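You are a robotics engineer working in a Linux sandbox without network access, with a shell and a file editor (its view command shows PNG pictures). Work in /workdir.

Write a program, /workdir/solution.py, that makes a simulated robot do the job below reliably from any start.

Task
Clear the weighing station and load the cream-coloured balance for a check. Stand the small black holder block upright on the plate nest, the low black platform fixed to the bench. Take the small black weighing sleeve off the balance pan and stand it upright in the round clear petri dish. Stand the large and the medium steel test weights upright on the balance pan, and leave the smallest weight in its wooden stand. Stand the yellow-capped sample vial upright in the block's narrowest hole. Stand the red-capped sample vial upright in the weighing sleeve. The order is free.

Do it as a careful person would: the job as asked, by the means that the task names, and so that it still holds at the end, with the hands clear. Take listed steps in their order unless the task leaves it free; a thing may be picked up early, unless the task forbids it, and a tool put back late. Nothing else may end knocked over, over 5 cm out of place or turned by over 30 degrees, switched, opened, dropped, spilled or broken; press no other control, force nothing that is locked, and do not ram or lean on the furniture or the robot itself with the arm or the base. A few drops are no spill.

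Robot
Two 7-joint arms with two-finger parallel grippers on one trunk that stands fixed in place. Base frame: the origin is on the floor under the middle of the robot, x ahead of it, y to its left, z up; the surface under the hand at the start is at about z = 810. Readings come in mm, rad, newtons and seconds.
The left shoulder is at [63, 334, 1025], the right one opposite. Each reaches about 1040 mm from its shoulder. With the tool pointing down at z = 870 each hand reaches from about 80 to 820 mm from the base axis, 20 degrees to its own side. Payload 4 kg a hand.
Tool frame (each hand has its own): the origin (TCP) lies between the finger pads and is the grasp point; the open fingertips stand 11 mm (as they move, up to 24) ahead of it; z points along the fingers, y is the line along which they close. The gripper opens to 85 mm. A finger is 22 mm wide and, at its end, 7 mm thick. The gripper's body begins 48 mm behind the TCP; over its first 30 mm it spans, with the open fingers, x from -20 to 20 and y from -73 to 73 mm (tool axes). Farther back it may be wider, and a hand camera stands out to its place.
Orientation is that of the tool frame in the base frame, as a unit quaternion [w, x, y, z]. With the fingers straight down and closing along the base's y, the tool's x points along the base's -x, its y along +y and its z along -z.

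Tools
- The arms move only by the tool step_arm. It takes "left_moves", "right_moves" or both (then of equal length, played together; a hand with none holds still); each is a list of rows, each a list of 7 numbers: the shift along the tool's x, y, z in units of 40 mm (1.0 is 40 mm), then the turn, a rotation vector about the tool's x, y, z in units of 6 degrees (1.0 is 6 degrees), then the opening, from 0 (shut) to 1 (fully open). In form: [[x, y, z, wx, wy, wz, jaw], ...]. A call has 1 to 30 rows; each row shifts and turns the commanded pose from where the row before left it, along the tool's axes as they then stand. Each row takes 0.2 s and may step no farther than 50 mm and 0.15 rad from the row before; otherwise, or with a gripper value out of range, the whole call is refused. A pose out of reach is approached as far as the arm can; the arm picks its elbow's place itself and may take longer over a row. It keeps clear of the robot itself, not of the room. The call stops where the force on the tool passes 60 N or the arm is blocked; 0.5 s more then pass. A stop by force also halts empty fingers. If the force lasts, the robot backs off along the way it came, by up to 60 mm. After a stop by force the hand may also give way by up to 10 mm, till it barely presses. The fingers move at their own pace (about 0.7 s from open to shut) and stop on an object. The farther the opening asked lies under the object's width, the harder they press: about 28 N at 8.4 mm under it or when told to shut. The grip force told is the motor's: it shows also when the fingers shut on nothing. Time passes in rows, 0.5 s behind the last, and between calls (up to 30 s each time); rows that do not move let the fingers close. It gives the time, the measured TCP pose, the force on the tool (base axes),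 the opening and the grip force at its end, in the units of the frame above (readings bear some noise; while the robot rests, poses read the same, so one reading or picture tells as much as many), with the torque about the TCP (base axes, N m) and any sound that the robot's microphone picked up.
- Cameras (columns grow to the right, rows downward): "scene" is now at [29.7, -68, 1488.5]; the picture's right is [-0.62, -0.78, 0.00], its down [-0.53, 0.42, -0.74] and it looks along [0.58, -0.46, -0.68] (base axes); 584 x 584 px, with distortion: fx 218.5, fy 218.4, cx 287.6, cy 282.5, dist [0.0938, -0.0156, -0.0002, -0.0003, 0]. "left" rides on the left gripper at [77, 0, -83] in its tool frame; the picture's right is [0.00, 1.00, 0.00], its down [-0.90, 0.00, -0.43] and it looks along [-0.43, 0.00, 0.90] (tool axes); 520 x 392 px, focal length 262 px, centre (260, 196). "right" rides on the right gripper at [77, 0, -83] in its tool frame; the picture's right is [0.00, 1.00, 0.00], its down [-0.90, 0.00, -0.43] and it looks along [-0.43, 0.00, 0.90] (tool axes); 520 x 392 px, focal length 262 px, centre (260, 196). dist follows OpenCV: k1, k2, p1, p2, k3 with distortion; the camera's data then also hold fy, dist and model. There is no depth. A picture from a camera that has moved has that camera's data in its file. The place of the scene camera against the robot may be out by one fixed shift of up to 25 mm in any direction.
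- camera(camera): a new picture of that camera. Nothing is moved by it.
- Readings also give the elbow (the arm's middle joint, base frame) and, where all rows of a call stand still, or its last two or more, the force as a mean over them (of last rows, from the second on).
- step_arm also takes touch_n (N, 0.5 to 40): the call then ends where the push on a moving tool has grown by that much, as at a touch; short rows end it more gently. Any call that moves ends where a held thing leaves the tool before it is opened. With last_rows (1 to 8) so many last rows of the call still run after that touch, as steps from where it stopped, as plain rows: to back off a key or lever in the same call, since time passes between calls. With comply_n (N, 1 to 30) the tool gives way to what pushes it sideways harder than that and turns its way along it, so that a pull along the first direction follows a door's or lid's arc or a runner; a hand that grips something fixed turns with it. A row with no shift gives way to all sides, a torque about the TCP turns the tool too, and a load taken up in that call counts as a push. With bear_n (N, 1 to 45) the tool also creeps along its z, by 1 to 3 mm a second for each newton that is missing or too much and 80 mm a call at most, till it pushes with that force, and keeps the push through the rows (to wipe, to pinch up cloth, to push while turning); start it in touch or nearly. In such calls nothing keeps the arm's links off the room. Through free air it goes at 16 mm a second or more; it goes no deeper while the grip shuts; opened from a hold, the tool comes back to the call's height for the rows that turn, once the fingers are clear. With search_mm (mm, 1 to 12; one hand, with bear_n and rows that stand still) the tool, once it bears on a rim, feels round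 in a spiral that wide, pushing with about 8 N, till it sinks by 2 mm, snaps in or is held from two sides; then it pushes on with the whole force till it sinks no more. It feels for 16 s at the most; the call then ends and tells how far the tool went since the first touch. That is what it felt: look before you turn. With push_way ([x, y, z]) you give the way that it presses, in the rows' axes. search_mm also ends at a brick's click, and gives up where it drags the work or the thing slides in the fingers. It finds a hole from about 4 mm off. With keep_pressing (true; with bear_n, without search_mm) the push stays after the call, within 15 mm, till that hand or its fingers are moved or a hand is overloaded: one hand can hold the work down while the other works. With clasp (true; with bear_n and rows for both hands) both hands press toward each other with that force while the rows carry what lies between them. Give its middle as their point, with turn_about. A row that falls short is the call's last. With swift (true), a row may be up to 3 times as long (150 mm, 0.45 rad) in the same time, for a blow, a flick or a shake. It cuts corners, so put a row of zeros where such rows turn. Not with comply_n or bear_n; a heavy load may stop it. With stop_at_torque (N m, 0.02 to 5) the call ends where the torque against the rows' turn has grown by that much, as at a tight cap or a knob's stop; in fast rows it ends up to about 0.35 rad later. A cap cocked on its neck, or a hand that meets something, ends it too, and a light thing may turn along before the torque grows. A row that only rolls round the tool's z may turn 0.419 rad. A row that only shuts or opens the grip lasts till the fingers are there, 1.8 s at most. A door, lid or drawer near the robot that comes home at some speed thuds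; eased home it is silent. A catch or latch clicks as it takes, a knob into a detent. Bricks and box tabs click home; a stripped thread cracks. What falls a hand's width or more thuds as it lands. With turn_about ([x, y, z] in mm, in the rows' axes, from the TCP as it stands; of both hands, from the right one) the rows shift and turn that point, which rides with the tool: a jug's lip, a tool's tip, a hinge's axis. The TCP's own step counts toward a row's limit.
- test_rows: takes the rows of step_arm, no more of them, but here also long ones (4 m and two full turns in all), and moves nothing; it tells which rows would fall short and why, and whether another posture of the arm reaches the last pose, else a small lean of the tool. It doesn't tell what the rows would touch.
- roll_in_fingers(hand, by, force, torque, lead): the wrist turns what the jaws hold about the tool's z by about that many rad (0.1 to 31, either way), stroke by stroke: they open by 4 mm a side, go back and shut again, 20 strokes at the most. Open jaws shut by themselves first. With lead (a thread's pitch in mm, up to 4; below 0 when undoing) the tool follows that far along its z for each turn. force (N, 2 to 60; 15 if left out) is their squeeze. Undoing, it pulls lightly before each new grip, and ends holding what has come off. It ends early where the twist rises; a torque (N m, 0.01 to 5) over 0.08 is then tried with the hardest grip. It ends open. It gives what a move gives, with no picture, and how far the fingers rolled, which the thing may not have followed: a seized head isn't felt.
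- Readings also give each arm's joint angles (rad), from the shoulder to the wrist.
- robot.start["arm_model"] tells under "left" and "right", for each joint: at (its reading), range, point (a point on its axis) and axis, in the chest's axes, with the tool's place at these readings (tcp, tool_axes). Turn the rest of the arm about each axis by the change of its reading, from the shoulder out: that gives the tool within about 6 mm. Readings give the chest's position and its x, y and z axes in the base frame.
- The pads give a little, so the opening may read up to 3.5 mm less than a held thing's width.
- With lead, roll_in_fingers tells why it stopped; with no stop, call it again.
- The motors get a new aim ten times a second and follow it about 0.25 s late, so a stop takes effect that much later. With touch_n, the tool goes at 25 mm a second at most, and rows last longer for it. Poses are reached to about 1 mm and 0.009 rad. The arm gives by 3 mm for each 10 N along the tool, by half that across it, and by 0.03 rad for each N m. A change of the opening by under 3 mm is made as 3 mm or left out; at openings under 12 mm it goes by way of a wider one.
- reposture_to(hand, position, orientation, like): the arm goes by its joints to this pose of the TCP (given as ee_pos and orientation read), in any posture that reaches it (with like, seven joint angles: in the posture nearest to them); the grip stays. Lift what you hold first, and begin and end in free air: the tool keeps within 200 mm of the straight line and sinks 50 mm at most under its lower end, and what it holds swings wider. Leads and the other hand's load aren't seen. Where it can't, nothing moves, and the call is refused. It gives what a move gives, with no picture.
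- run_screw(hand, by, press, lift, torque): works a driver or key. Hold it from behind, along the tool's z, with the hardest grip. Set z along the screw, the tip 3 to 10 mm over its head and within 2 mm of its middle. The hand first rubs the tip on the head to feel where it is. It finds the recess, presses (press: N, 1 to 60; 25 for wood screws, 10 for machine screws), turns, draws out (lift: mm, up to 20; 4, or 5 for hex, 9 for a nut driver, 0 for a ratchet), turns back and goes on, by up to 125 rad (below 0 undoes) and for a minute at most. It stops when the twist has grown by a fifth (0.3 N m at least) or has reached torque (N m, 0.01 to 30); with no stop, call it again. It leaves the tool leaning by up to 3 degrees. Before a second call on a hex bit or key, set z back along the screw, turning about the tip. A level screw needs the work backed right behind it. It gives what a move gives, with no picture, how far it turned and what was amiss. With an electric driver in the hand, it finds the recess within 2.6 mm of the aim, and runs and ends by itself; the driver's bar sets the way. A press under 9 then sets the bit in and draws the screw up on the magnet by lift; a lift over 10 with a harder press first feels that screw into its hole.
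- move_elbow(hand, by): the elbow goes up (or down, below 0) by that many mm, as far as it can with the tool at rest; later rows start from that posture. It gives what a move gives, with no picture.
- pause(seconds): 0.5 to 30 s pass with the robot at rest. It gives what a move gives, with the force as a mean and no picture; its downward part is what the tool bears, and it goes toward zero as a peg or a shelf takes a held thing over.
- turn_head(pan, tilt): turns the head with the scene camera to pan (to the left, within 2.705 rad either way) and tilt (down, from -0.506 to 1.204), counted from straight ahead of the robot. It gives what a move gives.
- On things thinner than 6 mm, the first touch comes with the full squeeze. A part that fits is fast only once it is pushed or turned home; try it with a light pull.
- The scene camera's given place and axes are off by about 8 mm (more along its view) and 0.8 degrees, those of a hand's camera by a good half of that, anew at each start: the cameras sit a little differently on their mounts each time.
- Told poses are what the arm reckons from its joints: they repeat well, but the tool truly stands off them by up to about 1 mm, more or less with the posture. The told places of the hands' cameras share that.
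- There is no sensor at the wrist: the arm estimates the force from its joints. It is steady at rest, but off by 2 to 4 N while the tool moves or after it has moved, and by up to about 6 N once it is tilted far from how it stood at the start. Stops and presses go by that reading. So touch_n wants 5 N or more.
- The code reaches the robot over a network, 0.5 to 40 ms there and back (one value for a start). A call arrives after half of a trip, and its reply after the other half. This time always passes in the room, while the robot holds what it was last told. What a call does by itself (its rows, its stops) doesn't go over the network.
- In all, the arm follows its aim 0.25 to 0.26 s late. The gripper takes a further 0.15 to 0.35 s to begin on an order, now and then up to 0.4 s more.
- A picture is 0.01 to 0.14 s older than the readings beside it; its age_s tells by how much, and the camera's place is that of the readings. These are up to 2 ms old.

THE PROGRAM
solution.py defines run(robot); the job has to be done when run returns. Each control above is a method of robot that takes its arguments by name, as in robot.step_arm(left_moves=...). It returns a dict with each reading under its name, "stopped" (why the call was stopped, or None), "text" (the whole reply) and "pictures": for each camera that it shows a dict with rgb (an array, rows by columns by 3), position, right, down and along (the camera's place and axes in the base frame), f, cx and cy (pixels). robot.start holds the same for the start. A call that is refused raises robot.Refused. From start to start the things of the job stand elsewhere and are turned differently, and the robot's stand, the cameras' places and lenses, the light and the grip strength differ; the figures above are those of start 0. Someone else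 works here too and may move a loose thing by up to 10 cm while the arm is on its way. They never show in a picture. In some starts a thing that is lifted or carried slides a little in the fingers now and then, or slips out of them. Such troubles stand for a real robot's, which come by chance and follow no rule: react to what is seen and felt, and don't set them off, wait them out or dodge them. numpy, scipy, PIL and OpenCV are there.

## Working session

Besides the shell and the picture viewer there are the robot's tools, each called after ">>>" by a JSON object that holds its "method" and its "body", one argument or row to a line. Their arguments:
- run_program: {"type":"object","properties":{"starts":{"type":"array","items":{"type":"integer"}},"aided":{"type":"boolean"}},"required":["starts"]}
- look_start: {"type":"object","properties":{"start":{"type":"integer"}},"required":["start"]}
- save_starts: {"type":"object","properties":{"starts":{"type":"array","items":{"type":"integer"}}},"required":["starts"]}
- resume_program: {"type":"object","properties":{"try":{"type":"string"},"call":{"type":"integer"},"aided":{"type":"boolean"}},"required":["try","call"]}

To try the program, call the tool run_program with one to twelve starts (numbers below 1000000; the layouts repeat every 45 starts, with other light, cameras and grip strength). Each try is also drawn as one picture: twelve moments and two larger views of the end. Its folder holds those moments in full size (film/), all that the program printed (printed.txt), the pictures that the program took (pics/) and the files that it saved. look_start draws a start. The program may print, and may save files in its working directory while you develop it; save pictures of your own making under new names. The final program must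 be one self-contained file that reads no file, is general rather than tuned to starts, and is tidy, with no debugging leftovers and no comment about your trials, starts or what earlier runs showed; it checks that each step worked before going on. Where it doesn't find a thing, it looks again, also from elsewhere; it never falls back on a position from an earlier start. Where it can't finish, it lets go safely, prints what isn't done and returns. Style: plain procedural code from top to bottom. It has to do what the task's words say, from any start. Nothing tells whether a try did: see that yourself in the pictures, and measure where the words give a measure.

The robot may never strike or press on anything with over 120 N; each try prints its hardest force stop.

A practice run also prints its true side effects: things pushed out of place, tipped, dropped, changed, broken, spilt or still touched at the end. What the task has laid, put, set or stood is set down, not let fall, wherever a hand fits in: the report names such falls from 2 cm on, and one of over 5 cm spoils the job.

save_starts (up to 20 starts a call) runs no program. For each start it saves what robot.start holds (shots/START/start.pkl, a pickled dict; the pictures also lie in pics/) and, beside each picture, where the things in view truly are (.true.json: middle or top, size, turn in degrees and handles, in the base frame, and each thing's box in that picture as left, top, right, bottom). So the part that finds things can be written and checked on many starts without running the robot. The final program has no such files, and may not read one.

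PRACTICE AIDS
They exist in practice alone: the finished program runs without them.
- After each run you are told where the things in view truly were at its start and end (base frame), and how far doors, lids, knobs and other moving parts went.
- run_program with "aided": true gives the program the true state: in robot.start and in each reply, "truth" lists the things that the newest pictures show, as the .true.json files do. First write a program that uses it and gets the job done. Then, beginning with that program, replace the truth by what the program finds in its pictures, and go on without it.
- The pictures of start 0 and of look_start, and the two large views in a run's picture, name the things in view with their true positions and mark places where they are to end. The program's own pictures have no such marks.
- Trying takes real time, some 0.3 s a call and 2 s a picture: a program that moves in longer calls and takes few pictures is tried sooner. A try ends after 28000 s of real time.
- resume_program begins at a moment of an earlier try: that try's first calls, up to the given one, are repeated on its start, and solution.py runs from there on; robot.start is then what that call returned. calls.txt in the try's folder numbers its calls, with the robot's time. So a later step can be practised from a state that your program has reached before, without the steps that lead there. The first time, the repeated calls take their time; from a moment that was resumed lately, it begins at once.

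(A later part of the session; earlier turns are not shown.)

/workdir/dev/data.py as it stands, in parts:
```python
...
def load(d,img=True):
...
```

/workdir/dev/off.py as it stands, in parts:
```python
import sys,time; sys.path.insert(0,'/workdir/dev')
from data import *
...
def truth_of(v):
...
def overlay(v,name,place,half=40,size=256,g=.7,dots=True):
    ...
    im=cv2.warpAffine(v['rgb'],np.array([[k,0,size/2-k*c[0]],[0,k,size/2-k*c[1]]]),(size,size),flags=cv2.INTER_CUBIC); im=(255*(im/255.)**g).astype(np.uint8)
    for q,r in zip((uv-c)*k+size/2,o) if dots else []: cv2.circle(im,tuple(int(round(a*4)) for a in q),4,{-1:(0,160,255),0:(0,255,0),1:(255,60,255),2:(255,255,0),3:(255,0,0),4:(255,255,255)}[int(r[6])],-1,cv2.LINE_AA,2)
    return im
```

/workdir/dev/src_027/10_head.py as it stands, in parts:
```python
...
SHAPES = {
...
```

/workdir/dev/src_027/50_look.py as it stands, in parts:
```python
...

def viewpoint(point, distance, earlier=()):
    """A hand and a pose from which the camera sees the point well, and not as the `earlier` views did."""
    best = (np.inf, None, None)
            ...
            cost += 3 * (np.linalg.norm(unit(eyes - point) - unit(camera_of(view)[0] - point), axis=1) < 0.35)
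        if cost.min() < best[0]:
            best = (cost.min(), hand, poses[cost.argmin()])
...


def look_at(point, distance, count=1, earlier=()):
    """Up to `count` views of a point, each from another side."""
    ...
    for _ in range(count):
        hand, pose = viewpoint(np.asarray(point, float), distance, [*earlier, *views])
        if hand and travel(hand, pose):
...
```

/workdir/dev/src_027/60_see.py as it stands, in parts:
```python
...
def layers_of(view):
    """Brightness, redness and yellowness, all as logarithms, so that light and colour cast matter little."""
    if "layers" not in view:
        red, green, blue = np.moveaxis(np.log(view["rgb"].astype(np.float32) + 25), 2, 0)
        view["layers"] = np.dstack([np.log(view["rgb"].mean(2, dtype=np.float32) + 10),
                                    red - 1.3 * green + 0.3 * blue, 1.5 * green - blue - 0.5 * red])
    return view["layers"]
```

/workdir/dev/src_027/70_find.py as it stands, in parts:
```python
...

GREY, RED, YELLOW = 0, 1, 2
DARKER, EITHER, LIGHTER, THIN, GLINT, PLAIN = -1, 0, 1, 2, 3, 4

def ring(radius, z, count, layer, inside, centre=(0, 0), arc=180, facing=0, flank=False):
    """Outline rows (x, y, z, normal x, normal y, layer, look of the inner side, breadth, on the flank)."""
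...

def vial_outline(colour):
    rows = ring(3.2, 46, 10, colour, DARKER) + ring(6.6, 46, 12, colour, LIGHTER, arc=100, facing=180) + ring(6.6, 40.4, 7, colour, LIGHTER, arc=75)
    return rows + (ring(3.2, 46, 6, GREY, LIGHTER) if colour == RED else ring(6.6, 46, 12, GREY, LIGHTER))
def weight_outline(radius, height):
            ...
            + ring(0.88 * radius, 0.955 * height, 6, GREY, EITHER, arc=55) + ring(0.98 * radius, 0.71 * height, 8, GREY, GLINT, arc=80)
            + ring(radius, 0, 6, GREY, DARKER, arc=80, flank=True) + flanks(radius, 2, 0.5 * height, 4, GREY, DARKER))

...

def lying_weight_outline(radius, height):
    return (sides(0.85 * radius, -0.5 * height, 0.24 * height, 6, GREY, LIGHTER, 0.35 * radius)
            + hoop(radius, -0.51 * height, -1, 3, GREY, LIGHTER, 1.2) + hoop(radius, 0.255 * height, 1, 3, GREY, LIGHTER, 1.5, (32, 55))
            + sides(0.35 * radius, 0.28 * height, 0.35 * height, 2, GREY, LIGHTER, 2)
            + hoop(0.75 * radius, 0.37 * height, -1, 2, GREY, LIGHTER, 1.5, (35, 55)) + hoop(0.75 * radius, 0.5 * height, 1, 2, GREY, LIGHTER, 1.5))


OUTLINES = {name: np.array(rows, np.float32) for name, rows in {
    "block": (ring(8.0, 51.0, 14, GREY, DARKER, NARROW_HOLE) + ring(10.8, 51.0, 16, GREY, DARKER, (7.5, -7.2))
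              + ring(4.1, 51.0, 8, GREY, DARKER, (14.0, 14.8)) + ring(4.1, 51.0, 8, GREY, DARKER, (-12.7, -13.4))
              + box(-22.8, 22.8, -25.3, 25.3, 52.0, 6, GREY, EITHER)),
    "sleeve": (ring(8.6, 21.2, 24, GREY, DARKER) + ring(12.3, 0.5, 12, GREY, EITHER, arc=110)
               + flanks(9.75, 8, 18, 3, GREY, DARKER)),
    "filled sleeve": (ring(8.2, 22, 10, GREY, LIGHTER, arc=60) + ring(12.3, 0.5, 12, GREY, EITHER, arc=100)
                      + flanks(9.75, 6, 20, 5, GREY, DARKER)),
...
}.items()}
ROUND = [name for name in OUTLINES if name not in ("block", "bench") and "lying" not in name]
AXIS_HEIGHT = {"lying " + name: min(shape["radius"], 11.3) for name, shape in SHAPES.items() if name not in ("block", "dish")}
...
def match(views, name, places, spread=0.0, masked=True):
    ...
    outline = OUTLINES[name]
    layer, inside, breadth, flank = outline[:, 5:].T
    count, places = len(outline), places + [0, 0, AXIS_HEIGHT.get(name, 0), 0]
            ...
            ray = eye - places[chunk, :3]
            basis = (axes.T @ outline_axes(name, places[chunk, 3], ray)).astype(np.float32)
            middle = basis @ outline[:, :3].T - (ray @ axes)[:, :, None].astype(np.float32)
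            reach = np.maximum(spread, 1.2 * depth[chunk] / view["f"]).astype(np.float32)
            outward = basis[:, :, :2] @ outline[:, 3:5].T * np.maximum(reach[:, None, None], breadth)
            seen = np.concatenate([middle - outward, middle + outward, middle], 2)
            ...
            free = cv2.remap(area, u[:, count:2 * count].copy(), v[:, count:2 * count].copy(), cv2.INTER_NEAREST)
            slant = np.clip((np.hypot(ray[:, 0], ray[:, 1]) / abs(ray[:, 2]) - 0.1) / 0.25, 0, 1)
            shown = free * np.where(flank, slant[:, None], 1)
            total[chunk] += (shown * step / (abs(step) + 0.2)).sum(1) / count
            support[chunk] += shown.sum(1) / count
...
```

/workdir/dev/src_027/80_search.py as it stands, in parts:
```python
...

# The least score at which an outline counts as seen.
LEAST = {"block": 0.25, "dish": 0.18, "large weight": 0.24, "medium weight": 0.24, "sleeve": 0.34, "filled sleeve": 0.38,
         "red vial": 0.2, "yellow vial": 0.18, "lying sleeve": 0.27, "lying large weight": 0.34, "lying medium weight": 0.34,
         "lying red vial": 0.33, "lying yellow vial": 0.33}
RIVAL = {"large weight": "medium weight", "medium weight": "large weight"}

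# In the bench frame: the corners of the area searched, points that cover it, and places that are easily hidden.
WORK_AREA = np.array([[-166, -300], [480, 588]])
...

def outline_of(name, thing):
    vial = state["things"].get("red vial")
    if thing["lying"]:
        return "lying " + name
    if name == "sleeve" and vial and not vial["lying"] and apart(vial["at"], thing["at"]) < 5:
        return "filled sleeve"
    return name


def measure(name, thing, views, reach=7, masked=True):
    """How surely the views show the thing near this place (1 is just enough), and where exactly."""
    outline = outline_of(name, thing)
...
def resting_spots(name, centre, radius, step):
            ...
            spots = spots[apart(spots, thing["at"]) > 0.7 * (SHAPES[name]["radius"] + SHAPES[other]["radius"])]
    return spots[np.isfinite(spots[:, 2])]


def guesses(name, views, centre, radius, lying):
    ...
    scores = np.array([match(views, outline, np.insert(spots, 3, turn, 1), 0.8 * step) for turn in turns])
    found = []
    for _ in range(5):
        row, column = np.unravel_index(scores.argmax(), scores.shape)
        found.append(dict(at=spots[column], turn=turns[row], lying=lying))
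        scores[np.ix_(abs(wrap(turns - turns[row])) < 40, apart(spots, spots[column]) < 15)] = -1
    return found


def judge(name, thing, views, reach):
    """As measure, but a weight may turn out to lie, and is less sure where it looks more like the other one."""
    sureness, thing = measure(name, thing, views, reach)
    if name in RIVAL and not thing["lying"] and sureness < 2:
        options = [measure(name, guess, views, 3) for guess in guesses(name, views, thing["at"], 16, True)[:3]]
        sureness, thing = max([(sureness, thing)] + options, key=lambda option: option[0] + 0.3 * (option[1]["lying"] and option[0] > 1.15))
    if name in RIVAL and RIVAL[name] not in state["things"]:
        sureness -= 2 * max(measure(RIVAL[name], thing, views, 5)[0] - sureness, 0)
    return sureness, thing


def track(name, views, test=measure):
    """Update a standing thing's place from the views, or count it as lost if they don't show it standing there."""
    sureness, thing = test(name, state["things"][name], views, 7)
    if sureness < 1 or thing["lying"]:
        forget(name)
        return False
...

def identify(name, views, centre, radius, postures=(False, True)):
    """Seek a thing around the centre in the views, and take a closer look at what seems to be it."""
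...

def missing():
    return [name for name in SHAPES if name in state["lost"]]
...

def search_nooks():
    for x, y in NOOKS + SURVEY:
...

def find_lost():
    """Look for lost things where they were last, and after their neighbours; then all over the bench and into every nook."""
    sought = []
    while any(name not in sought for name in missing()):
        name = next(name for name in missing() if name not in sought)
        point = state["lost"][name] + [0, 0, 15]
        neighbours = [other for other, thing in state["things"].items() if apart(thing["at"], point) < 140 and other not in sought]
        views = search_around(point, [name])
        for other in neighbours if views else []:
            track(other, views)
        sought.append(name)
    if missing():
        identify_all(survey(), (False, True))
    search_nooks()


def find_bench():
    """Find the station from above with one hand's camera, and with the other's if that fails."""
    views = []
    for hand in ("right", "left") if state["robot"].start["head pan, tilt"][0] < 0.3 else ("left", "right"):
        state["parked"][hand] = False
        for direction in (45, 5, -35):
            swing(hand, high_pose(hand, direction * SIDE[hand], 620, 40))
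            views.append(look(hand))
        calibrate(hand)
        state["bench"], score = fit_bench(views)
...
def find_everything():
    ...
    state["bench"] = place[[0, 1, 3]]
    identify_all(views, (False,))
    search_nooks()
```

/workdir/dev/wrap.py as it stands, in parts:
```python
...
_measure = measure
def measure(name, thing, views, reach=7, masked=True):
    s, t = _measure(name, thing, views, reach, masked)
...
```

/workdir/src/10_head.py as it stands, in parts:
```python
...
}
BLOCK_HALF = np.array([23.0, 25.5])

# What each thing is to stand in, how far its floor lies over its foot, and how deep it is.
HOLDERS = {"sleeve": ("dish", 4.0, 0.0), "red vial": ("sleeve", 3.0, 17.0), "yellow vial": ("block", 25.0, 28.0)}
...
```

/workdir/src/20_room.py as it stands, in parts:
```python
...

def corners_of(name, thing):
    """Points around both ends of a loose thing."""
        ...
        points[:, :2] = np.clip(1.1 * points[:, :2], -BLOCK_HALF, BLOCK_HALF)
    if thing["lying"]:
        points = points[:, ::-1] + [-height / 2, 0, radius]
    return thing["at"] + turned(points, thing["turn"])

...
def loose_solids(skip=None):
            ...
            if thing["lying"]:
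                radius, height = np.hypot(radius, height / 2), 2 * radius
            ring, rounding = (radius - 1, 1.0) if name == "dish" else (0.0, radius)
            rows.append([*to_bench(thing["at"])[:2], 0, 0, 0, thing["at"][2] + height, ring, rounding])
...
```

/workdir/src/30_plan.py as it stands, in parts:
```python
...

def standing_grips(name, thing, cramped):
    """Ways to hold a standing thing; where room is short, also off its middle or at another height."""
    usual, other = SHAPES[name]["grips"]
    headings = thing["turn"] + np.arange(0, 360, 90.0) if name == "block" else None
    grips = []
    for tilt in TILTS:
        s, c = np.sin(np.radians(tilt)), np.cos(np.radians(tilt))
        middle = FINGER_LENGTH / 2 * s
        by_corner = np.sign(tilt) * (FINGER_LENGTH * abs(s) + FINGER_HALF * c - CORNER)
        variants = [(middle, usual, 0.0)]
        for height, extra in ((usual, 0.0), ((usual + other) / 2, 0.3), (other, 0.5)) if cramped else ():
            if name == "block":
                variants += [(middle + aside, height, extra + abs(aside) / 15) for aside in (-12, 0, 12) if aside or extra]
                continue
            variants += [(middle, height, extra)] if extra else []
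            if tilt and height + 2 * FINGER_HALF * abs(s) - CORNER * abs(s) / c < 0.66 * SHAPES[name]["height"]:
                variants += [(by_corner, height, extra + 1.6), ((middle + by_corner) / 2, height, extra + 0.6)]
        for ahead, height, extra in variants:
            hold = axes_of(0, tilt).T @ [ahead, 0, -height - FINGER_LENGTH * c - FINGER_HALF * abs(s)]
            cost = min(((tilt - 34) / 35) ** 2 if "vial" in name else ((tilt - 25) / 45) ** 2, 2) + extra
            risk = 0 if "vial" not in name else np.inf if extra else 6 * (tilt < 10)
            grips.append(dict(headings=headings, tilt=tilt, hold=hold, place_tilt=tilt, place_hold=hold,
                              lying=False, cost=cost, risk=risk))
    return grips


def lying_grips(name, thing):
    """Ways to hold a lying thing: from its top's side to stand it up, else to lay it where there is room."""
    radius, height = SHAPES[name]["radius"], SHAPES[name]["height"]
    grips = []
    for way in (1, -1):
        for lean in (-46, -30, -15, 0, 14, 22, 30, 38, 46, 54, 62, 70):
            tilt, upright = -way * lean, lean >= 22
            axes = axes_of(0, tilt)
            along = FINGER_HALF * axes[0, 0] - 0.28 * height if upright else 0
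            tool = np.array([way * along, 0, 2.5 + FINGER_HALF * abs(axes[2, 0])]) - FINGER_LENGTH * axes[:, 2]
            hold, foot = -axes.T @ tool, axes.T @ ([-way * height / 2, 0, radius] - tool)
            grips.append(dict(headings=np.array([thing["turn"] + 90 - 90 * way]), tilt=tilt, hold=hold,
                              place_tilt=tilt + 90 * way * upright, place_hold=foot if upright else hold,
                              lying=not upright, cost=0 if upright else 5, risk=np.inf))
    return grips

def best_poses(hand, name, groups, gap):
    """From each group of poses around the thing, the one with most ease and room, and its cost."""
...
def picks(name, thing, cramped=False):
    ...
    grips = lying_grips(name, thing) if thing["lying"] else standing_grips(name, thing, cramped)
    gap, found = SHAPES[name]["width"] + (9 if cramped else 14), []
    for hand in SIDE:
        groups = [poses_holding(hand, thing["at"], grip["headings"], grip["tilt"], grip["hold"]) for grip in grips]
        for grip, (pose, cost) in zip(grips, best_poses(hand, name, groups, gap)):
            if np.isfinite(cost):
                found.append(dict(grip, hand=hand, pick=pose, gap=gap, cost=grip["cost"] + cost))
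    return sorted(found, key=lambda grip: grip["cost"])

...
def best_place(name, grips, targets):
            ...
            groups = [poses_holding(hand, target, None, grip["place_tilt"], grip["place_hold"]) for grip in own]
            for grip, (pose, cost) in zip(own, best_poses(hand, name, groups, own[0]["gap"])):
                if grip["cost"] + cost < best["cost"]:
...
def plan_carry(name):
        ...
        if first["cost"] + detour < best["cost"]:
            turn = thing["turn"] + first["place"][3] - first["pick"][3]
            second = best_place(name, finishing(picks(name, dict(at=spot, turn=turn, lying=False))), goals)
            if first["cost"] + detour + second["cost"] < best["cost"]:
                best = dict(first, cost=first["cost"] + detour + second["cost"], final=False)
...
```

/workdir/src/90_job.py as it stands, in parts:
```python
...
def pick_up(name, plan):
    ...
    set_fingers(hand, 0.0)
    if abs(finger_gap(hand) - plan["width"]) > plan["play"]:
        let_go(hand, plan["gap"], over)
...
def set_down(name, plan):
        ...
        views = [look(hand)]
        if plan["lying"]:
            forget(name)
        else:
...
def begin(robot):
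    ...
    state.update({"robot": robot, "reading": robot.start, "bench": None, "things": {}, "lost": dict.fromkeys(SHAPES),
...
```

View /tmp/m.png

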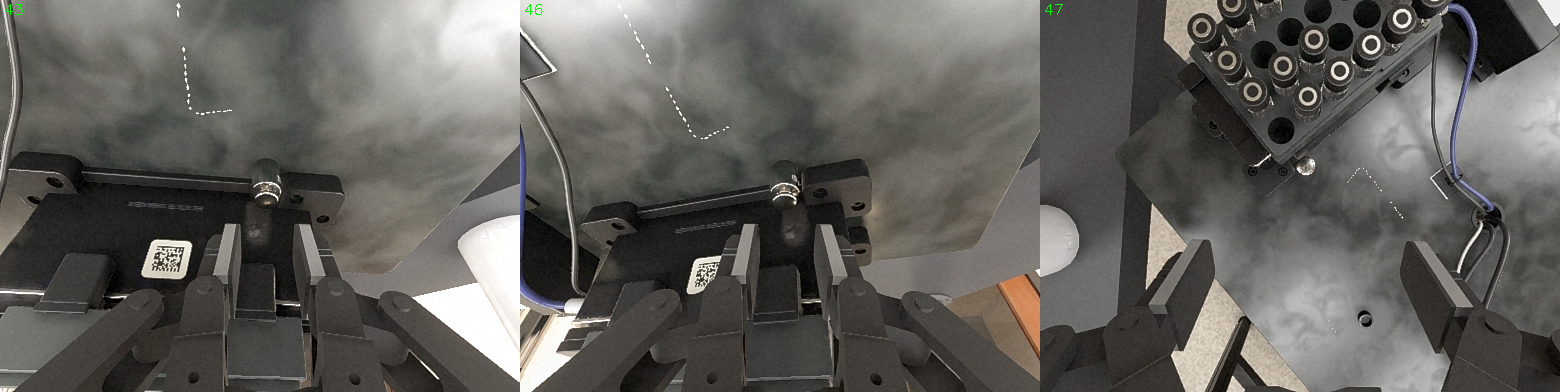

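```bash
cd /workdir; cat > /tmp/sub.py <<'E'
def sub(f,a,b,n=1):
    f='/workdir/'+f; s=open(f).read(); assert s.count(a)>=1,(f,a); assert n==0 or s.count(a)==n,(f,a,s.count(a)); open(f,'w').write(s.replace(a,b))
def span(f,a,b,new):
    f='/workdir/'+f; s=open(f).read(); i=s.index(a); j=s.index(b,i) if b else len(s); open(f,'w').write(s[:i]+new+s[j:])
H,R,P,M,L,S,F,Q,J=['src/'+n+'.py' for n in '10_head 20_room 30_plan 40_move 50_look 60_see 70_find 80_search 90_job'.split()]
E
cp /tmp/sub.py dev/sub.py; python3 - <<'E'
exec(open('/workdir/dev/sub.py').read())
span(P,'def standing_grips','def best_poses','''def standing_grips(name, thing, cramped):
    """Ways to hold a standing thing; where room is short, also off its middle or at another height."""
    usual, other = SHAPES[name]["grips"]
    ways = [(None, SHAPES[name]["width"])]
    if name == "block":
        ways = [(thing["turn"] + np.array([0, 180]), 2 * BLOCK_HALF[1]), (thing["turn"] + np.array([90, 270]), 2 * BLOCK_HALF[0])]
    grips = []
    for tilt in TILTS:
        s, c = np.sin(np.radians(tilt)), np.cos(np.radians(tilt))
        middle = FINGER_LENGTH / 2 * s
        by_corner = np.sign(tilt) * (FINGER_LENGTH * abs(s) + FINGER_HALF * c - CORNER)
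        variants = [(middle, usual, 0.0)]
        for height, extra in ((usual, 0.0), ((usual + other) / 2, 0.3), (other, 0.5)) if cramped else ():
            if name == "block":
                variants += [(middle + aside, height, extra + abs(aside) / 15) for aside in (-12, 0, 12) if aside or extra]
                continue
            variants += [(middle, height, extra)] if extra else []
            if tilt and height + 2 * FINGER_HALF * abs(s) - CORNER * abs(s) / c < 0.66 * SHAPES[name]["height"]:
                variants += [(by_corner, height, extra + 1.6), ((middle + by_corner) / 2, height, extra + 0.6)]
        for ahead, height, extra in variants:
            hold = axes_of(0, tilt).T @ [ahead, 0, -height - FINGER_LENGTH * c - FINGER_HALF * abs(s)]
            cost = min(((tilt - 34) / 35) ** 2 if "vial" in name else ((tilt - 25) / 45) ** 2, 2) + extra
            risk = 0 if "vial" not in name else np.inf if extra else 6 * (tilt < 10)
            grips += [dict(headings=headings, width=width, tilt=tilt, hold=hold, place_tilt=tilt, place_hold=hold,
                           lying=False, cost=cost, risk=risk) for headings, width in ways]
    return grips


def lying_grip(name, thing, turn, width, tilt, ahead, cost, quarter=0):
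    """A hold with the fingertips `ahead` of a lying thing's middle; it is set down a quarter turn on, or as it lay."""
    radius, height, axes = girth(name, thing)[0], SHAPES[name]["height"], axes_of(0, tilt)
    tool = np.array([ahead, 0, max(2.5 + FINGER_HALF * abs(axes[2, 0]), radius - 8)]) - FINGER_LENGTH * axes[:, 2]
    hold, foot = -axes.T @ tool, axes.T @ ([-quarter * height / 2, 0, radius] - tool)
    return dict(headings=np.array([thing["turn"] + turn]), width=width, tilt=tilt, hold=hold, place_tilt=tilt + 90 * quarter,
                place_hold=foot if quarter else hold, lying=not quarter, cost=cost, risk=np.inf)


def lying_grips(name, thing):
    """Ways to hold a lying thing: from its top's side to stand it up, else by any part to lay it where there is room."""
    height, width = SHAPES[name]["height"], girth(name, thing)[1]
    grips = []
    for way in (1, -1):
        for lean in (22, 30, 38, 46, 54, 62, 70):
            along = FINGER_HALF * np.cos(np.radians(lean)) - 0.28 * height
            grips.append(lying_grip(name, thing, 90 - 90 * way, width, -way * lean, way * along, 0, way))
        for tilt in (-46, -30, -15, 0, 15, 30, 46, 60):
            for share in (0, -0.3, 0.3, -0.55, 0.4):
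                grips.append(lying_grip(name, thing, 90 - 90 * way, width, tilt, way * share * height, 5 + 3 * abs(share)))
            for aside in (0, -7, 7):
                grips.append(lying_grip(name, thing, 90 * way, height, tilt, aside, 6 + abs(aside) / 7))
    return grips


''')
sub(P,'''    gap, found = SHAPES[name]["width"] + (9 if cramped else 14), []
    for hand in SIDE:
        groups = [poses_holding(hand, thing["at"], grip["headings"], grip["tilt"], grip["hold"]) for grip in grips]
        for grip, (pose, cost) in zip(grips, best_poses(hand, name, groups, gap)):
            if np.isfinite(cost):
                found.append(dict(grip, hand=hand, pick=pose, gap=gap, cost=grip["cost"] + cost))
''','''    found = []
    for width in {grip["width"] for grip in grips}:
        alike, gap = [grip for grip in grips if grip["width"] == width], width + (9 if cramped else 14)
        for hand in SIDE:
            groups = [poses_holding(hand, thing["at"], grip["headings"], grip["tilt"], grip["hold"]) for grip in alike]
            for grip, (pose, cost) in zip(alike, best_poses(hand, name, groups, gap)):
                if np.isfinite(cost):
                    found.append(dict(grip, hand=hand, pick=pose, gap=gap, cost=grip["cost"] + cost))
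''')
sub(P,'best_poses(hand, name, groups, own[0]["gap"])','best_poses(hand, name, groups, max(grip["gap"] for grip in own))')
sub(P,'''            turn = thing["turn"] + first["place"][3] - first["pick"][3]
            second = best_place(name, finishing(picks(name, dict(at=spot, turn=turn, lying=False))), goals)
''','''            again = picks(name, dict(at=spot, turn=thing["turn"] + first["place"][3] - first["pick"][3], lying=first["lying"] and thing["lying"]))
            second = again[0] if first["lying"] and again else best_place(name, finishing(again), goals)
''')
sub(R,'''def corners_of(name, thing):''','''def girth(name, thing):
    """How high the axis of a lying thing is over the surface, and its width in the fingers."""
    if name == "block":
        down = thing["lying"] % 2
        return BLOCK_HALF[1 - down], 2 * BLOCK_HALF[down]
    return SHAPES[name]["radius"], SHAPES[name]["width"]


def corners_of(name, thing):''')
sub(J,'''    if abs(finger_gap(hand) - plan["width"]) > plan["play"]:''','''    if not -3 < finger_gap(hand) - plan["width"] < 6:''')

# ---- pictures: a fourth layer for the gleam of steel
sub(S,'''    """Brightness, redness and yellowness, all as logarithms, so that light and colour cast matter little."""''',
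'''    """Brightness, redness and yellowness as logarithms, so that light and colour cast matter little; and plain brightness."""''')
sub(S,'''        view["layers"] = np.dstack([np.log(view["rgb"].mean(2, dtype=np.float32) + 10),
                                    red - 1.3 * green + 0.3 * blue, 1.5 * green - blue - 0.5 * red])''',
'''        grey = view["rgb"].mean(2, dtype=np.float32)
        view["layers"] = np.dstack([np.log(grey + 10), red - 1.3 * green + 0.3 * blue, 1.5 * green - blue - 0.5 * red, grey / 300])''')
sub(F,'GREY, RED, YELLOW = 0, 1, 2','GREY, RED, YELLOW, GLEAM = 0, 1, 2, 3')
span(F,'def lying_weight_outline','OUTLINES = {','''def lying_weight_outline(radius, height):
    return (sides(0.65 * radius, -0.5 * height, 0.24 * height, 3, GLEAM, GLINT, 0.6 * radius)
            + hoop(radius, -0.51 * height, -1, 4, GLEAM, LIGHTER, 1.2, (5, 50)) + hoop(radius, 0.255 * height, 1, 3, GLEAM, LIGHTER, 1.5, (32, 55))
            + sides(0.35 * radius, 0.28 * height, 0.35 * height, 2, GLEAM, LIGHTER, 2)
            + hoop(0.75 * radius, 0.37 * height, -1, 2, GLEAM, LIGHTER, 1.5, (35, 55)) + hoop(0.75 * radius, 0.5 * height, 1, 3, GLEAM, LIGHTER, 1.5))


def block_outline():
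    """The top of the block, all but its narrow hole."""
    return (ring(10.8, 51.0, 16, GREY, DARKER, (7.5, -7.2)) + ring(4.1, 51.0, 8, GREY, DARKER, (14.0, 14.8))
            + ring(4.1, 51.0, 8, GREY, DARKER, (-12.7, -13.4)) + box(-22.8, 22.8, -25.3, 25.3, 52.0, 6, GREY, EITHER))


''')
span(F,'    "block": (ring(8.0','    "sleeve": (ring','''    "block": block_outline() + ring(8.0, 51.0, 14, GREY, DARKER, NARROW_HOLE),
    "filled block": block_outline() + ring(3.2, 71, 7, YELLOW, DARKER, NARROW_HOLE) + ring(6.6, 71, 12, YELLOW, LIGHTER, NARROW_HOLE),
''')
sub(F,'if name not in ("block", "bench") and "lying" not in name]','if name != "bench" and "block" not in name and "lying" not in name]')
sub(Q,'"lying large weight": 0.34, "lying medium weight": 0.34','"lying large weight": 0.24, "lying medium weight": 0.24')
sub(Q,'{"block": 0.25, ','{"block": 0.25, "filled block": 0.25, ')
E
cat > /tmp/a.py <<'E'
exec(open('/workdir/dev/off.py').read())
out=[]
for d in sorted(glob.glob('/workdir/runs/021_*')+glob.glob('/workdir/runs/027_*')):
    V=setup(d); row=[]
    for v in V:
        T=truth_of(v)
        if 'block' in T and 'yellow vial' in T and not v['held'] and apart(T['block'],T['yellow vial'])<22 and np.linalg.norm(v['at']-T['block'][:3])<260:
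            p=np.r_[T['block'][:2],839,T['block'][3]]
            if abs(T['block'][2]-839)>5: continue
            r=[best_near([v],o,p,5) for o in ('block','filled block')]
            row.append('%.2f/%.2f(%.1f)'%(r[0][1]/.25,r[1][1]/.25,apart(r[1][0],p)))
    print(d[14:],*row[:5])
E
python3 /tmp/a.py
```

```text
021_start14 1.26/1.93(1.0) 1.44/1.91(0.8) 1.99/2.18(0.6)
021_start17 1.43/2.10(0.4) 1.57/2.02(0.8) 1.75/2.10(0.5)
021_start18 1.10/1.83(1.8) 1.35/1.94(2.1) 1.82/1.77(1.2)
021_start21 1.17/1.54(1.1) 1.72/2.26(1.2) 2.19/2.01(0.5)
021_start24 1.34/1.94(0.6) 1.48/1.86(1.2) 1.98/1.99(1.4)
021_start27 1.48/2.18(0.6) 1.43/2.10(1.1)
021_start29 1.69/2.03(0.4) 1.61/1.97(0.5) 1.90/2.15(0.6)
021_start3 1.34/2.01(0.4) 1.55/2.10(1.7) 2.11/2.08(0.5)
021_start5 0.86/1.73(1.2) 1.48/2.09(1.0) 2.02/1.88(2.3) 1.75/2.00(1.1) 1.80/2.04(1.5)
021_start7 1.22/1.94(0.3) 1.70/2.23(0.7) 1.91/1.83(1.0)
027_start0 1.28/2.01(0.8) 1.48/1.92(0.2) 1.91/1.82(0.9)
027_start1 1.33/1.99(0.4) 1.61/2.10(0.2) 2.01/2.00(0.3)
027_start15 1.25/2.05(1.2) 1.81/2.14(0.9) 1.94/1.92(0.2)
027_start19 1.23/2.01(0.1) 1.78/1.97(0.6) 1.93/2.08(0.7)
027_start2 1.46/2.08(1.3) 1.58/1.79(0.9) 1.84/2.01(1.3)
027_start4 1.43/2.01(2.1)
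027_start41 1.11/2.01(0.1) 1.52/1.54(1.1) 1.47/1.70(0.6) 1.47/1.90(0.1)
027_start6 1.16/1.93(0.8) 1.57/2.03(1.2) 2.16/1.93(0.8)
```

```bash
cd /workdir; python3 - <<'E'
exec(open('/workdir/dev/sub.py').read())
sub(R,'''        down = thing["lying"] % 2
        return BLOCK_HALF[1 - down], 2 * BLOCK_HALF[down]
''','''        return (BLOCK_HALF[0], 2 * BLOCK_HALF[1]) if thing["lying"] == BROAD else (BLOCK_HALF[1], 2 * BLOCK_HALF[0])
''')
sub(H,'BLOCK_HALF = np.array([23.0, 25.5])\n','BLOCK_HALF = np.array([23.0, 25.5])\nNARROW, BROAD = 1, 2  # the sides that the block can lie on\n')
sub(R,'''    if thing["lying"]:
        points = points[:, ::-1] + [-height / 2, 0, radius]
''','''    if thing["lying"]:
        points = turned(points, 90 * (thing["lying"] != BROAD))[:, ::-1] + [-height / 2, 0, girth(name, thing)[0]]
''')
sub(R,'''                radius, height = np.hypot(radius, height / 2), 2 * radius
''','''                radius, height = np.hypot(girth(name, thing)[0], height / 2), 2 * girth(name, thing)[0]
''')
# ---- outlines with a normal in space and a side they are seen from
span(F,'def ring(','def vial_outline','''def ring(radius, z, count, layer, inside, centre=(0, 0), arc=180, middle=0, facing=np.nan):
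    """Outline rows: a point, its outward normal, the layer, the look of the inner side, a breadth, and the side that shows it."""
    angles = np.radians(middle + arc * ((np.arange(count) + 0.5) * 2 / count - 1))
    return [[centre[0] + radius * c, centre[1] + radius * s, z, c, s, 0, layer, inside, 0, facing]
            for c, s in zip(np.cos(angles), np.sin(angles))]


def edge(start, end, z, count, layer, inside, breadth=0.0, one_sided=False):
    """A straight outline with its inner side on the left."""
    dx, dy = unit(np.subtract(end, start))
    facing = np.arctan2(-dx, dy) if one_sided else np.nan
    return [[*point, z, dy, -dx, 0, layer, inside, breadth, facing] for point in np.linspace(start, end, 2 * count + 1)[1::2]]


def box(x0, x1, y0, y1, *look):
    corners = [(x0, y0), (x1, y0), (x1, y1), (x0, y1), (x0, y0)]
    return [row for start, end in zip(corners, corners[1:]) for row in edge(start, end, *look)]


def flanks(radius, low, high, count, layer, inside):
    """The two sides of an upright cylinder that is seen from +x."""
    return [[0, side * radius, z, 0, side, 0, layer, inside, 0, 0] for z in np.linspace(low, high, count) for side in (-1, 1)]


def sides(radius, start, end, *look):
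    """The two sides of a cylinder that lies along x and is seen from +z."""
    return edge((start, -radius), (end, -radius), 0, *look) + edge((end, radius), (start, radius), 0, *look)


def hoop(radius, x, outward, count, layer, inside, breadth=0.0, arc=(5, 40)):
    """Two near parts of a circle round that cylinder."""
    return [[x, side * radius * np.sin(angle), radius * np.cos(angle), outward, 0, 0, layer, inside, breadth, np.nan]
            for angle in np.radians(np.linspace(*arc, count)) for side in (-1, 1)]


''')
sub(F,'facing=180','middle=180',0); sub(F,'flank=True','facing=0',0)
sub(F,'layer, inside, breadth, flank = outline[:, 5:].T','layer, inside, breadth, facing = outline[:, 6:].T')
sub(F,'''            basis = (axes.T @ outline_axes(name, places[chunk, 3], ray)).astype(np.float32)
''','''            own = outline_axes(name, places[chunk, 3], ray)
            basis = (axes.T @ own).astype(np.float32)
''')
sub(F,'outward = basis[:, :, :2] @ outline[:, 3:5].T *','outward = basis @ outline[:, 3:6].T *')
sub(F,'''            slant = np.clip((np.hypot(ray[:, 0], ray[:, 1]) / abs(ray[:, 2]) - 0.1) / 0.25, 0, 1)
            shown = free * np.where(flank, slant[:, None], 1)
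''','''            slant = (ray[:, None] @ own)[:, 0, :2] @ [np.cos(facing), np.sin(facing)] / abs(ray[:, 2:])
            shown = free * np.where(np.isnan(facing), 1, np.clip((slant - 0.1) / 0.25, 0, 1))
''')
sub('dev/off.py','int(r[6])','int(r[7])')
E
python3 /tmp/a.py | head -2
cat > dev/lb.py <<'E'
exec(open('/workdir/dev/off.py').read())
import pickle
sets=[]
def pack(v): return {k:v[k] for k in ('hand','rgb','f','centre','at','axes','gap','load','index')}
for d in sorted(glob.glob('/workdir/runs/0[12]*_start*')):
    if not os.path.exists(d+'/shots.pkl'): continue
    D=pickle.load(open(d+'/shots.pkl','rb'))
    if not any(t['name']=='vial holder block' and t.get('tilt',0)>60 and not s.get('held') for s in D['shots'] for t in s.get('truth') or []): continue
    V=setup(d); eps={}
    for v in V:
        for t in v['truth'] or []:
            if t['name']=='vial holder block' and t.get('tilt',0)>60 and not v['held']:
                p=np.array(t['centre']); eye,axes=camera_of(v); uv=pixels(v,eye,axes,p)
                if 40<uv[0]<480 and 40<uv[1]<350 and np.linalg.norm(eye-p)<380 and open_area(v)[int(uv[1]),int(uv[0])]:
                    k=next((k for k in eps if np.linalg.norm(np.array(k[:3])-p)<2),(*p,t['yaw'],t['tilt'])); W=eps.setdefault(k,[])
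                    if all(np.linalg.norm(eye-camera_of(w)[0])>30 for w in W): W.append(v)
    for k,W in eps.items():
        print(d[14:],np.array(k),to_bench(k[:3]).round(),len(W)); sets.append(dict(d=d,bench=state['bench'],mount=dict(state['mount']),p=np.array(k),views=[pack(v) for v in W]))
pickle.dump(sets,open('/tmp/lb.pkl','wb'))
E
python3 dev/lb.py
```

```text
021_start14 1.26/1.93(1.0) 1.44/1.91(0.8) 1.99/2.18(0.6)
021_start17 1.43/2.10(0.4) 1.57/2.02(0.8) 1.75/2.10(0.5)
015_start11 [ 597. -545.  835.  169.   90.] [200. 170. 835.] 10
015_start23 [ 498. -695.  833.   57.   90.] [151.  20. 833.] 9
015_start6 [ 544.  747.  835. -149.   90.] [300. 220. 835.] 10
023_start26 [ 593. -435.  833.   66.   90.] [246. 279. 833.] 21
```

```bash
cd /workdir; cat > dev/lb2.py <<'E'
exec(open('/workdir/dev/off.py').read())
import pickle
sets=pickle.load(open('/tmp/lb.pkl','rb')); others=[s for s in pickle.load(open('/tmp/wset.pkl','rb')) if s['kind']=='none']
def use(s): state.update(bench=s['bench'],mount=s['mount'],things={})
def body(r,w,k):
    a,b=26.3,w/2-.2
    rows=box(-a,a,-b,b,2*r-.5,k[0],GREY,EITHER)
    if k[1]: rows+=box(-a,a,-b,b,2*r-.5,k[1],GREY,LIGHTER,0,True)
    if k[2]: rows+=box(-a,a,-b,b,0,k[2],GREY,DARKER,0,True)
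    if k[3]: rows+=box(-13,13,-13,13,2*r,k[3],GREY,PLAIN,9)
    if k[4]: rows+=box(-a,a,-b,b,2*r-.5,k[4],GREY,THIN)
    return rows
def search(views,p,radius):
    spots=resting_spots('block',p,radius,4.0); best=(0,)
    for o in ('nblock','bblock'):
        turns=np.arange(0,180,15.); sc=np.array([match(views,o,np.insert(spots,3,t,1),3.2) for t in turns])
        for _ in range(2):
            r,c=np.unravel_index(sc.argmax(),sc.shape); pl,s=best_near(views,o,np.r_[spots[c],turns[r]],3); best=max(best,(s,o,pl),key=lambda b:b[0]); sc[:,apart(spots,spots[c])<15]=-1
    return best
if __name__=='__main__':
  for k in ((6,0,0,0,0),(6,4,4,2,0),(4,6,6,3,0),(3,6,6,2,4)):
    OUTLINES['nblock']=np.array(body(25.5,46,k),np.float32); OUTLINES['bblock']=np.array(body(23,51,k),np.float32); T=[]
    for s in sets:
        use(s); W=s['views']
        for i in range(0,min(len(W),10)-1,2):
            b=search(W[i:i+2],s['p'],25); T.append((b[0],apart(b[2],s['p']),abs(wrap(b[2][3]-s['p'][3],90)),(b[1]=='nblock')==(s['p'][2]>834)))
    T=np.array(T); N=[]
    for s in others[::3]: use(s); N.append(search(s['views'],s['p'],130)[0])
    print(k,'true',np.sort(T[:,0])[[0,1,2,4,9]],'err',np.sort(T[:,1])[[9,-3,-2,-1]],'turn',np.sort(T[:,2])[-3:],'side ok',T[:,3].mean().round(2),'none',np.sort(N)[-5:],flush=True)
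E
python3 dev/lb2.py
```

```text
(6, 0, 0, 0, 0) true [0.34 0.37 0.4  0.42 0.45] err [0.56 1.35 2.26 5.75] turn [16.12 16.5  16.88] side ok 0.95 none [0.41 0.41 0.42 0.45 0.53]
(6, 4, 4, 2, 0) true [0.24 0.25 0.25 0.26 0.31] err [0.64 1.38 2.14 5.38] turn [16.88 16.88 17.25] side ok 0.95 none [0.18 0.19 0.19 0.22 0.27]
(4, 6, 6, 3, 0) true [0.09 0.11 0.15 0.2  0.23] err [ 0.52  2.22  3.25 12.83] turn [15.75 16.5  16.88] side ok 0.89 none [0.13 0.14 0.14 0.15 0.16]
(3, 6, 6, 2, 4) true [0.12 0.16 0.2  0.21 0.25] err [1.01 1.98 2.77 6.  ] turn [16.88 16.88 18.  ] side ok 0.89 none [0.15 0.17 0.18 0.19 0.24]
```

```bash
cd /workdir; python3 - <<'E'
exec(open('/workdir/dev/sub.py').read())
span(F,'def block_outline():','OUTLINES = {','''def block_outline(narrow_hole):
    """The top of the block, with the given look of its narrow hole."""
    return (ring(10.8, 51.0, 16, GREY, DARKER, (7.5, -7.2)) + ring(4.1, 51.0, 8, GREY, DARKER, (14.0, 14.8))
            + ring(4.1, 51.0, 8, GREY, DARKER, (-12.7, -13.4)) + narrow_hole + box(-22.8, 22.8, -25.3, 25.3, 52.0, 6, GREY, EITHER))


def lying_block_outline(half_width, top):
    rim = (-26.3, 26.3, -half_width, half_width)
    return (box(*rim, top, 6, GREY, EITHER) + box(*rim, top, 4, GREY, LIGHTER, 0, True) + box(*rim, 0, 4, GREY, DARKER, 0, True)
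            + box(-13, 13, -13, 13, top, 2, GREY, PLAIN, 9))


def block_end_outline(quarters):
    """The holes of a block that lies with its top toward +x, rolled by so many quarter turns."""
    rows = np.array(block_outline(ring(8.0, 51.0, 14, GREY, DARKER, NARROW_HOLE))[:46])
    rows[:, :3] = turned(rows[:, :3], 90 * quarters)[:, ::-1] * [1, 1, -1] + [-26.5, 0, BLOCK_HALF[quarters % 2]]
    rows[:, 3:6], rows[:, 9] = turned(rows[:, 3:6], 90 * quarters)[:, ::-1] * [1, 1, -1], 0
    return rows


''')
span(F,'    "block": block_outline() +','    "sleeve": (ring','''    "block": block_outline(ring(8.0, 51.0, 14, GREY, DARKER, NARROW_HOLE)),
    "filled block": block_outline(ring(3.2, 71, 7, YELLOW, DARKER, NARROW_HOLE) + ring(6.6, 71, 12, YELLOW, LIGHTER, NARROW_HOLE)),
    "lying block": lying_block_outline(22.8, 50.5),
    "flat block": lying_block_outline(25.3, 45.5),
    **{f"block end {quarters}": block_end_outline(quarters) for quarters in range(4)},
''')
sub(L,'''def viewpoint(point, distance, earlier=()):
    """A hand and a pose from which the camera sees the point well, and not as the `earlier` views did."""''',
'''def viewpoint(point, distance, earlier, side):
    """A hand and a pose from which the camera sees the point well: not as the `earlier` views did, or low from one side."""''')
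sub(L,'''        if cost.min() < best[0]:''','''        if side is not None:
            cost += 10 * np.linalg.norm(unit(eyes - point) - turned([0.7, 0, 0.7], side), axis=1)
        if cost.min() < best[0]:''')
sub(L,'def look_at(point, distance, count=1, earlier=()):','def look_at(point, distance, count=1, earlier=(), side=None):')
sub(L,'[*earlier, *views])','[*earlier, *views], side)')
span(Q,'# The least score','RIVAL = ','''# The least score at which an outline counts as seen.
LEAST = {"block": 0.25, "filled block": 0.25, "lying block": 0.17, "flat block": 0.17, "dish": 0.18,
         "large weight": 0.24, "medium weight": 0.24, "lying large weight": 0.24, "lying medium weight": 0.24,
         "sleeve": 0.34, "filled sleeve": 0.38, "lying sleeve": 0.27,
         "red vial": 0.2, "yellow vial": 0.18, "lying red vial": 0.33, "lying yellow vial": 0.33}
SURE, LIKELY = 1.35, 1.08
''')
span(Q,'def outline_of','def measure','''def outline_of(name, thing):
    if thing["lying"]:
        return "flat block" if thing["lying"] == BROAD else "lying " + name
    for vial, (holder, floor, depth) in HOLDERS.items():
        inside = state["things"].get(vial)
        if holder == name and depth and inside and not inside["lying"] and apart(inside["at"], thing["at"]) < SHAPES[name]["radius"] - 7:
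            return "filled " + name
    return name


''')
sub(Q,'''    return spots[np.isfinite(spots[:, 2])]
''','''    spots = spots[np.isfinite(spots[:, 2])]
    return spots[distance_to(FIXED_SOLIDS[:len(FIXTURES)], spots + [0, 0, 14]) > 5] if len(spots) else spots
''')
span(Q,'def judge(','def track(','''def judge(name, thing, views, reach):
    """As measure, but the thing may turn out to rest otherwise, and a weight is less sure where it looks more like the other one."""
    sureness, thing = measure(name, thing, views, reach)
    others = []
    if name in RIVAL and not thing["lying"] and sureness < 2:
        others = guesses(name, views, thing["at"], 16, True)[:3]
    if name == "block" and thing["lying"] and sureness > 0.8:
        others = [dict(thing, lying=side, turn=thing["turn"] + turn) for side, turn in ((NARROW, 0), (NARROW, 90), (BROAD, 0))]
    options = [(sureness, thing)] + [measure(name, other, views, 3) for other in others]
    sureness, thing = max(options, key=lambda option: option[0] + 0.5 * (option[1]["lying"] and option[0] > 1.15))
    if name in RIVAL and RIVAL[name] not in state["things"]:
        sureness -= 2 * max(measure(RIVAL[name], thing, views, 5)[0] - sureness, 0)
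    return sureness, thing


''')
span(Q,'def identify(','def missing','''def top_of_lying_block(thing):
    """The block with its turn toward the side that shows its holes, or else toward one that can't be seen."""
    options = []
    for turn in thing["turn"] + np.arange(0, 360, 90):
        views = look_at(middle_of("block", thing), 190, side=turn)
        views = [view for view in views if unit(camera_of(view)[0] - thing["at"]) @ turned([1, 0, 0], turn) > 0.3]
        scores = [best_near(views, f"block end {quarters}", np.r_[thing["at"], turn], 2)[1] - 0.15 for quarters in range(4) if views]
        options.append((max(scores, default=0), turn))
    return dict(thing, turn=max(options)[1])


def accept(name, thing):
    state["things"][name] = top_of_lying_block(thing) if name == "block" and thing["lying"] else thing
    del state["lost"][name]


def identify(name, views, centre, radius, postures=(False, True)):
    """Seek a thing around the centre in the views, and take a closer look at what seems to be it."""
    things = state["things"]
    options = [thing for lying in postures for thing in guesses(name, views, centre, radius, lying)]
    if "vial" in name and HOLDERS[name][0] in things:
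        options.append(dict(at=seat(name), turn=0.0, lying=False))
    if name == "sleeve" and "red vial" in things:
        options.append(dict(things["red vial"], at=surface_under(things["red vial"]["at"][None])[0]))
    options = sorted((judge(name, thing, views, 3) for thing in options), key=lambda option: -option[0])
    doubts = state["doubts"].setdefault(name, [])
    fresh = [(first, thing) for first, thing in options if first > 1.5 or all(apart(thing["at"], old["at"]) > 10 for _, old in doubts)]
    for first, thing in [option for option in fresh if option[0] > 0.85][:2]:
        sureness, closer = first, []
        for _ in range(2):
            if (1 < sureness < 1.6) if closer else (sureness < 2 or thing["lying"]):
                closer += look_at(middle_of(name, thing), 170, 2, closer)
                sureness, thing = judge(name, thing, closer or views, 7)
        if sureness > SURE:
            return accept(name, thing)
        if first > 1.5:  # it may have been moved just now
            state["lost"][name] = thing["at"]
        doubts.append((sureness, thing))


''')
span(Q,'def search_nooks','def find_bench','''def find_lost():
    """Look for lost things where they were last, then all over the bench and into every nook; in the end take the likeliest."""
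    sought, lost = [], state["lost"]
    while any(name not in sought and lost[name] is not None for name in missing()):
        name = next(name for name in missing() if name not in sought and lost[name] is not None)
        point = lost[name] + [0, 0, 15]
        neighbours = [other for other, thing in state["things"].items() if apart(thing["at"], point) < 140 and other not in sought]
        views = search_around(point, [name])
        for other in neighbours if views else []:
            track(other, views)
        sought.append(name)
    if missing():
        identify_all(survey(), (False, True))
    for x, y in NOOKS + SURVEY:
        if missing():
            search_around(from_bench([x, y, BENCH_Z + 20]), missing())
    for name in missing():
        sureness, thing = max(state["doubts"].get(name, []), key=lambda doubt: doubt[0], default=(0, None))
        if sureness > LIKELY:
            accept(name, thing)
    lost.clear()
    state["doubts"].clear()


''')
sub(Q,'''    identify_all(views, (False,))
    search_nooks()
''','''    identify_all(views, (False,))
    find_lost()
''')
sub(J,'''"held": None, "failed": [],''','''"doubts": {}, "held": None, "failed": [],''')
sub(J,'''        if plan["lying"]:
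            forget(name)''','''        if plan["lying"] or name == "block" and plan["tilt"] != plan["place_tilt"]:
            forget(name)''')
E
cat > /tmp/a.py <<'E'
exec(open('/workdir/dev/off.py').read())
import pickle
for s in pickle.load(open('/tmp/lb.pkl','rb')):
    state.update(bench=s['bench'],mount=s['mount'],things={}); W=s['views']; p=np.r_[s['p'][:2],810]
    sure,th=max((judge('block',g,W[:4],3) for g in guesses('block',W[:4],p,40,True)+guesses('block',W[:4],p,40,False)),key=lambda o:o[0])
    print(s['d'][14:],round(sure,2),th['at']-p,th['lying'],th['turn'])
    for turn in th['turn']+np.arange(0,360,90):
        c=[(unit(camera_of(v)[0]-th['at'])@turned([1,0,0],turn),i) for i,v in enumerate(W)]; c=[x for x in sorted(c)[::-1] if x[0]>.3][:4]
        print('  ',round(turn),*['%.2f:%s'%(x,np.round([best_near([W[i]],f'block end {q}',np.r_[th['at'],turn],2)[1] for q in range(4)],2).max()) for x,i in c])
E
python3 /tmp/a.py
```

```text
015_start11 1.69 [0.25 0.12 0.  ] True 79.5
   80 0.33:0.2 0.33:0.17
   170
   260 0.82:0.63 0.32:0.21
   350 0.40:0.1 0.38:0.12 0.31:0.12
015_start23 1.88 [-0.12  0.12  0.  ] 2 220.125
   220 0.54:0.18
   310 0.30:0.11
   400 0.82:0.57
   490
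015_start6 1.97 [-0.12  0.    0.  ] True 300.75
   301 0.82:0.6 0.50:0.43 0.30:0.28
   391 0.31:0.15 0.30:0.11
   481
   571 0.37:0.18 0.30:0.2
023_start26 1.87 [ 0.88 -0.5   0.  ] 2 158.625
   159 0.52:0.46 0.46:0.41 0.44:0.4 0.43:0.44
   249 0.93:0.11 0.60:0.13 0.55:0.16 0.50:0.12
   339 0.31:0.12
   429 0.59:0.19 0.56:0.16 0.55:0.19 0.50:0.2
```

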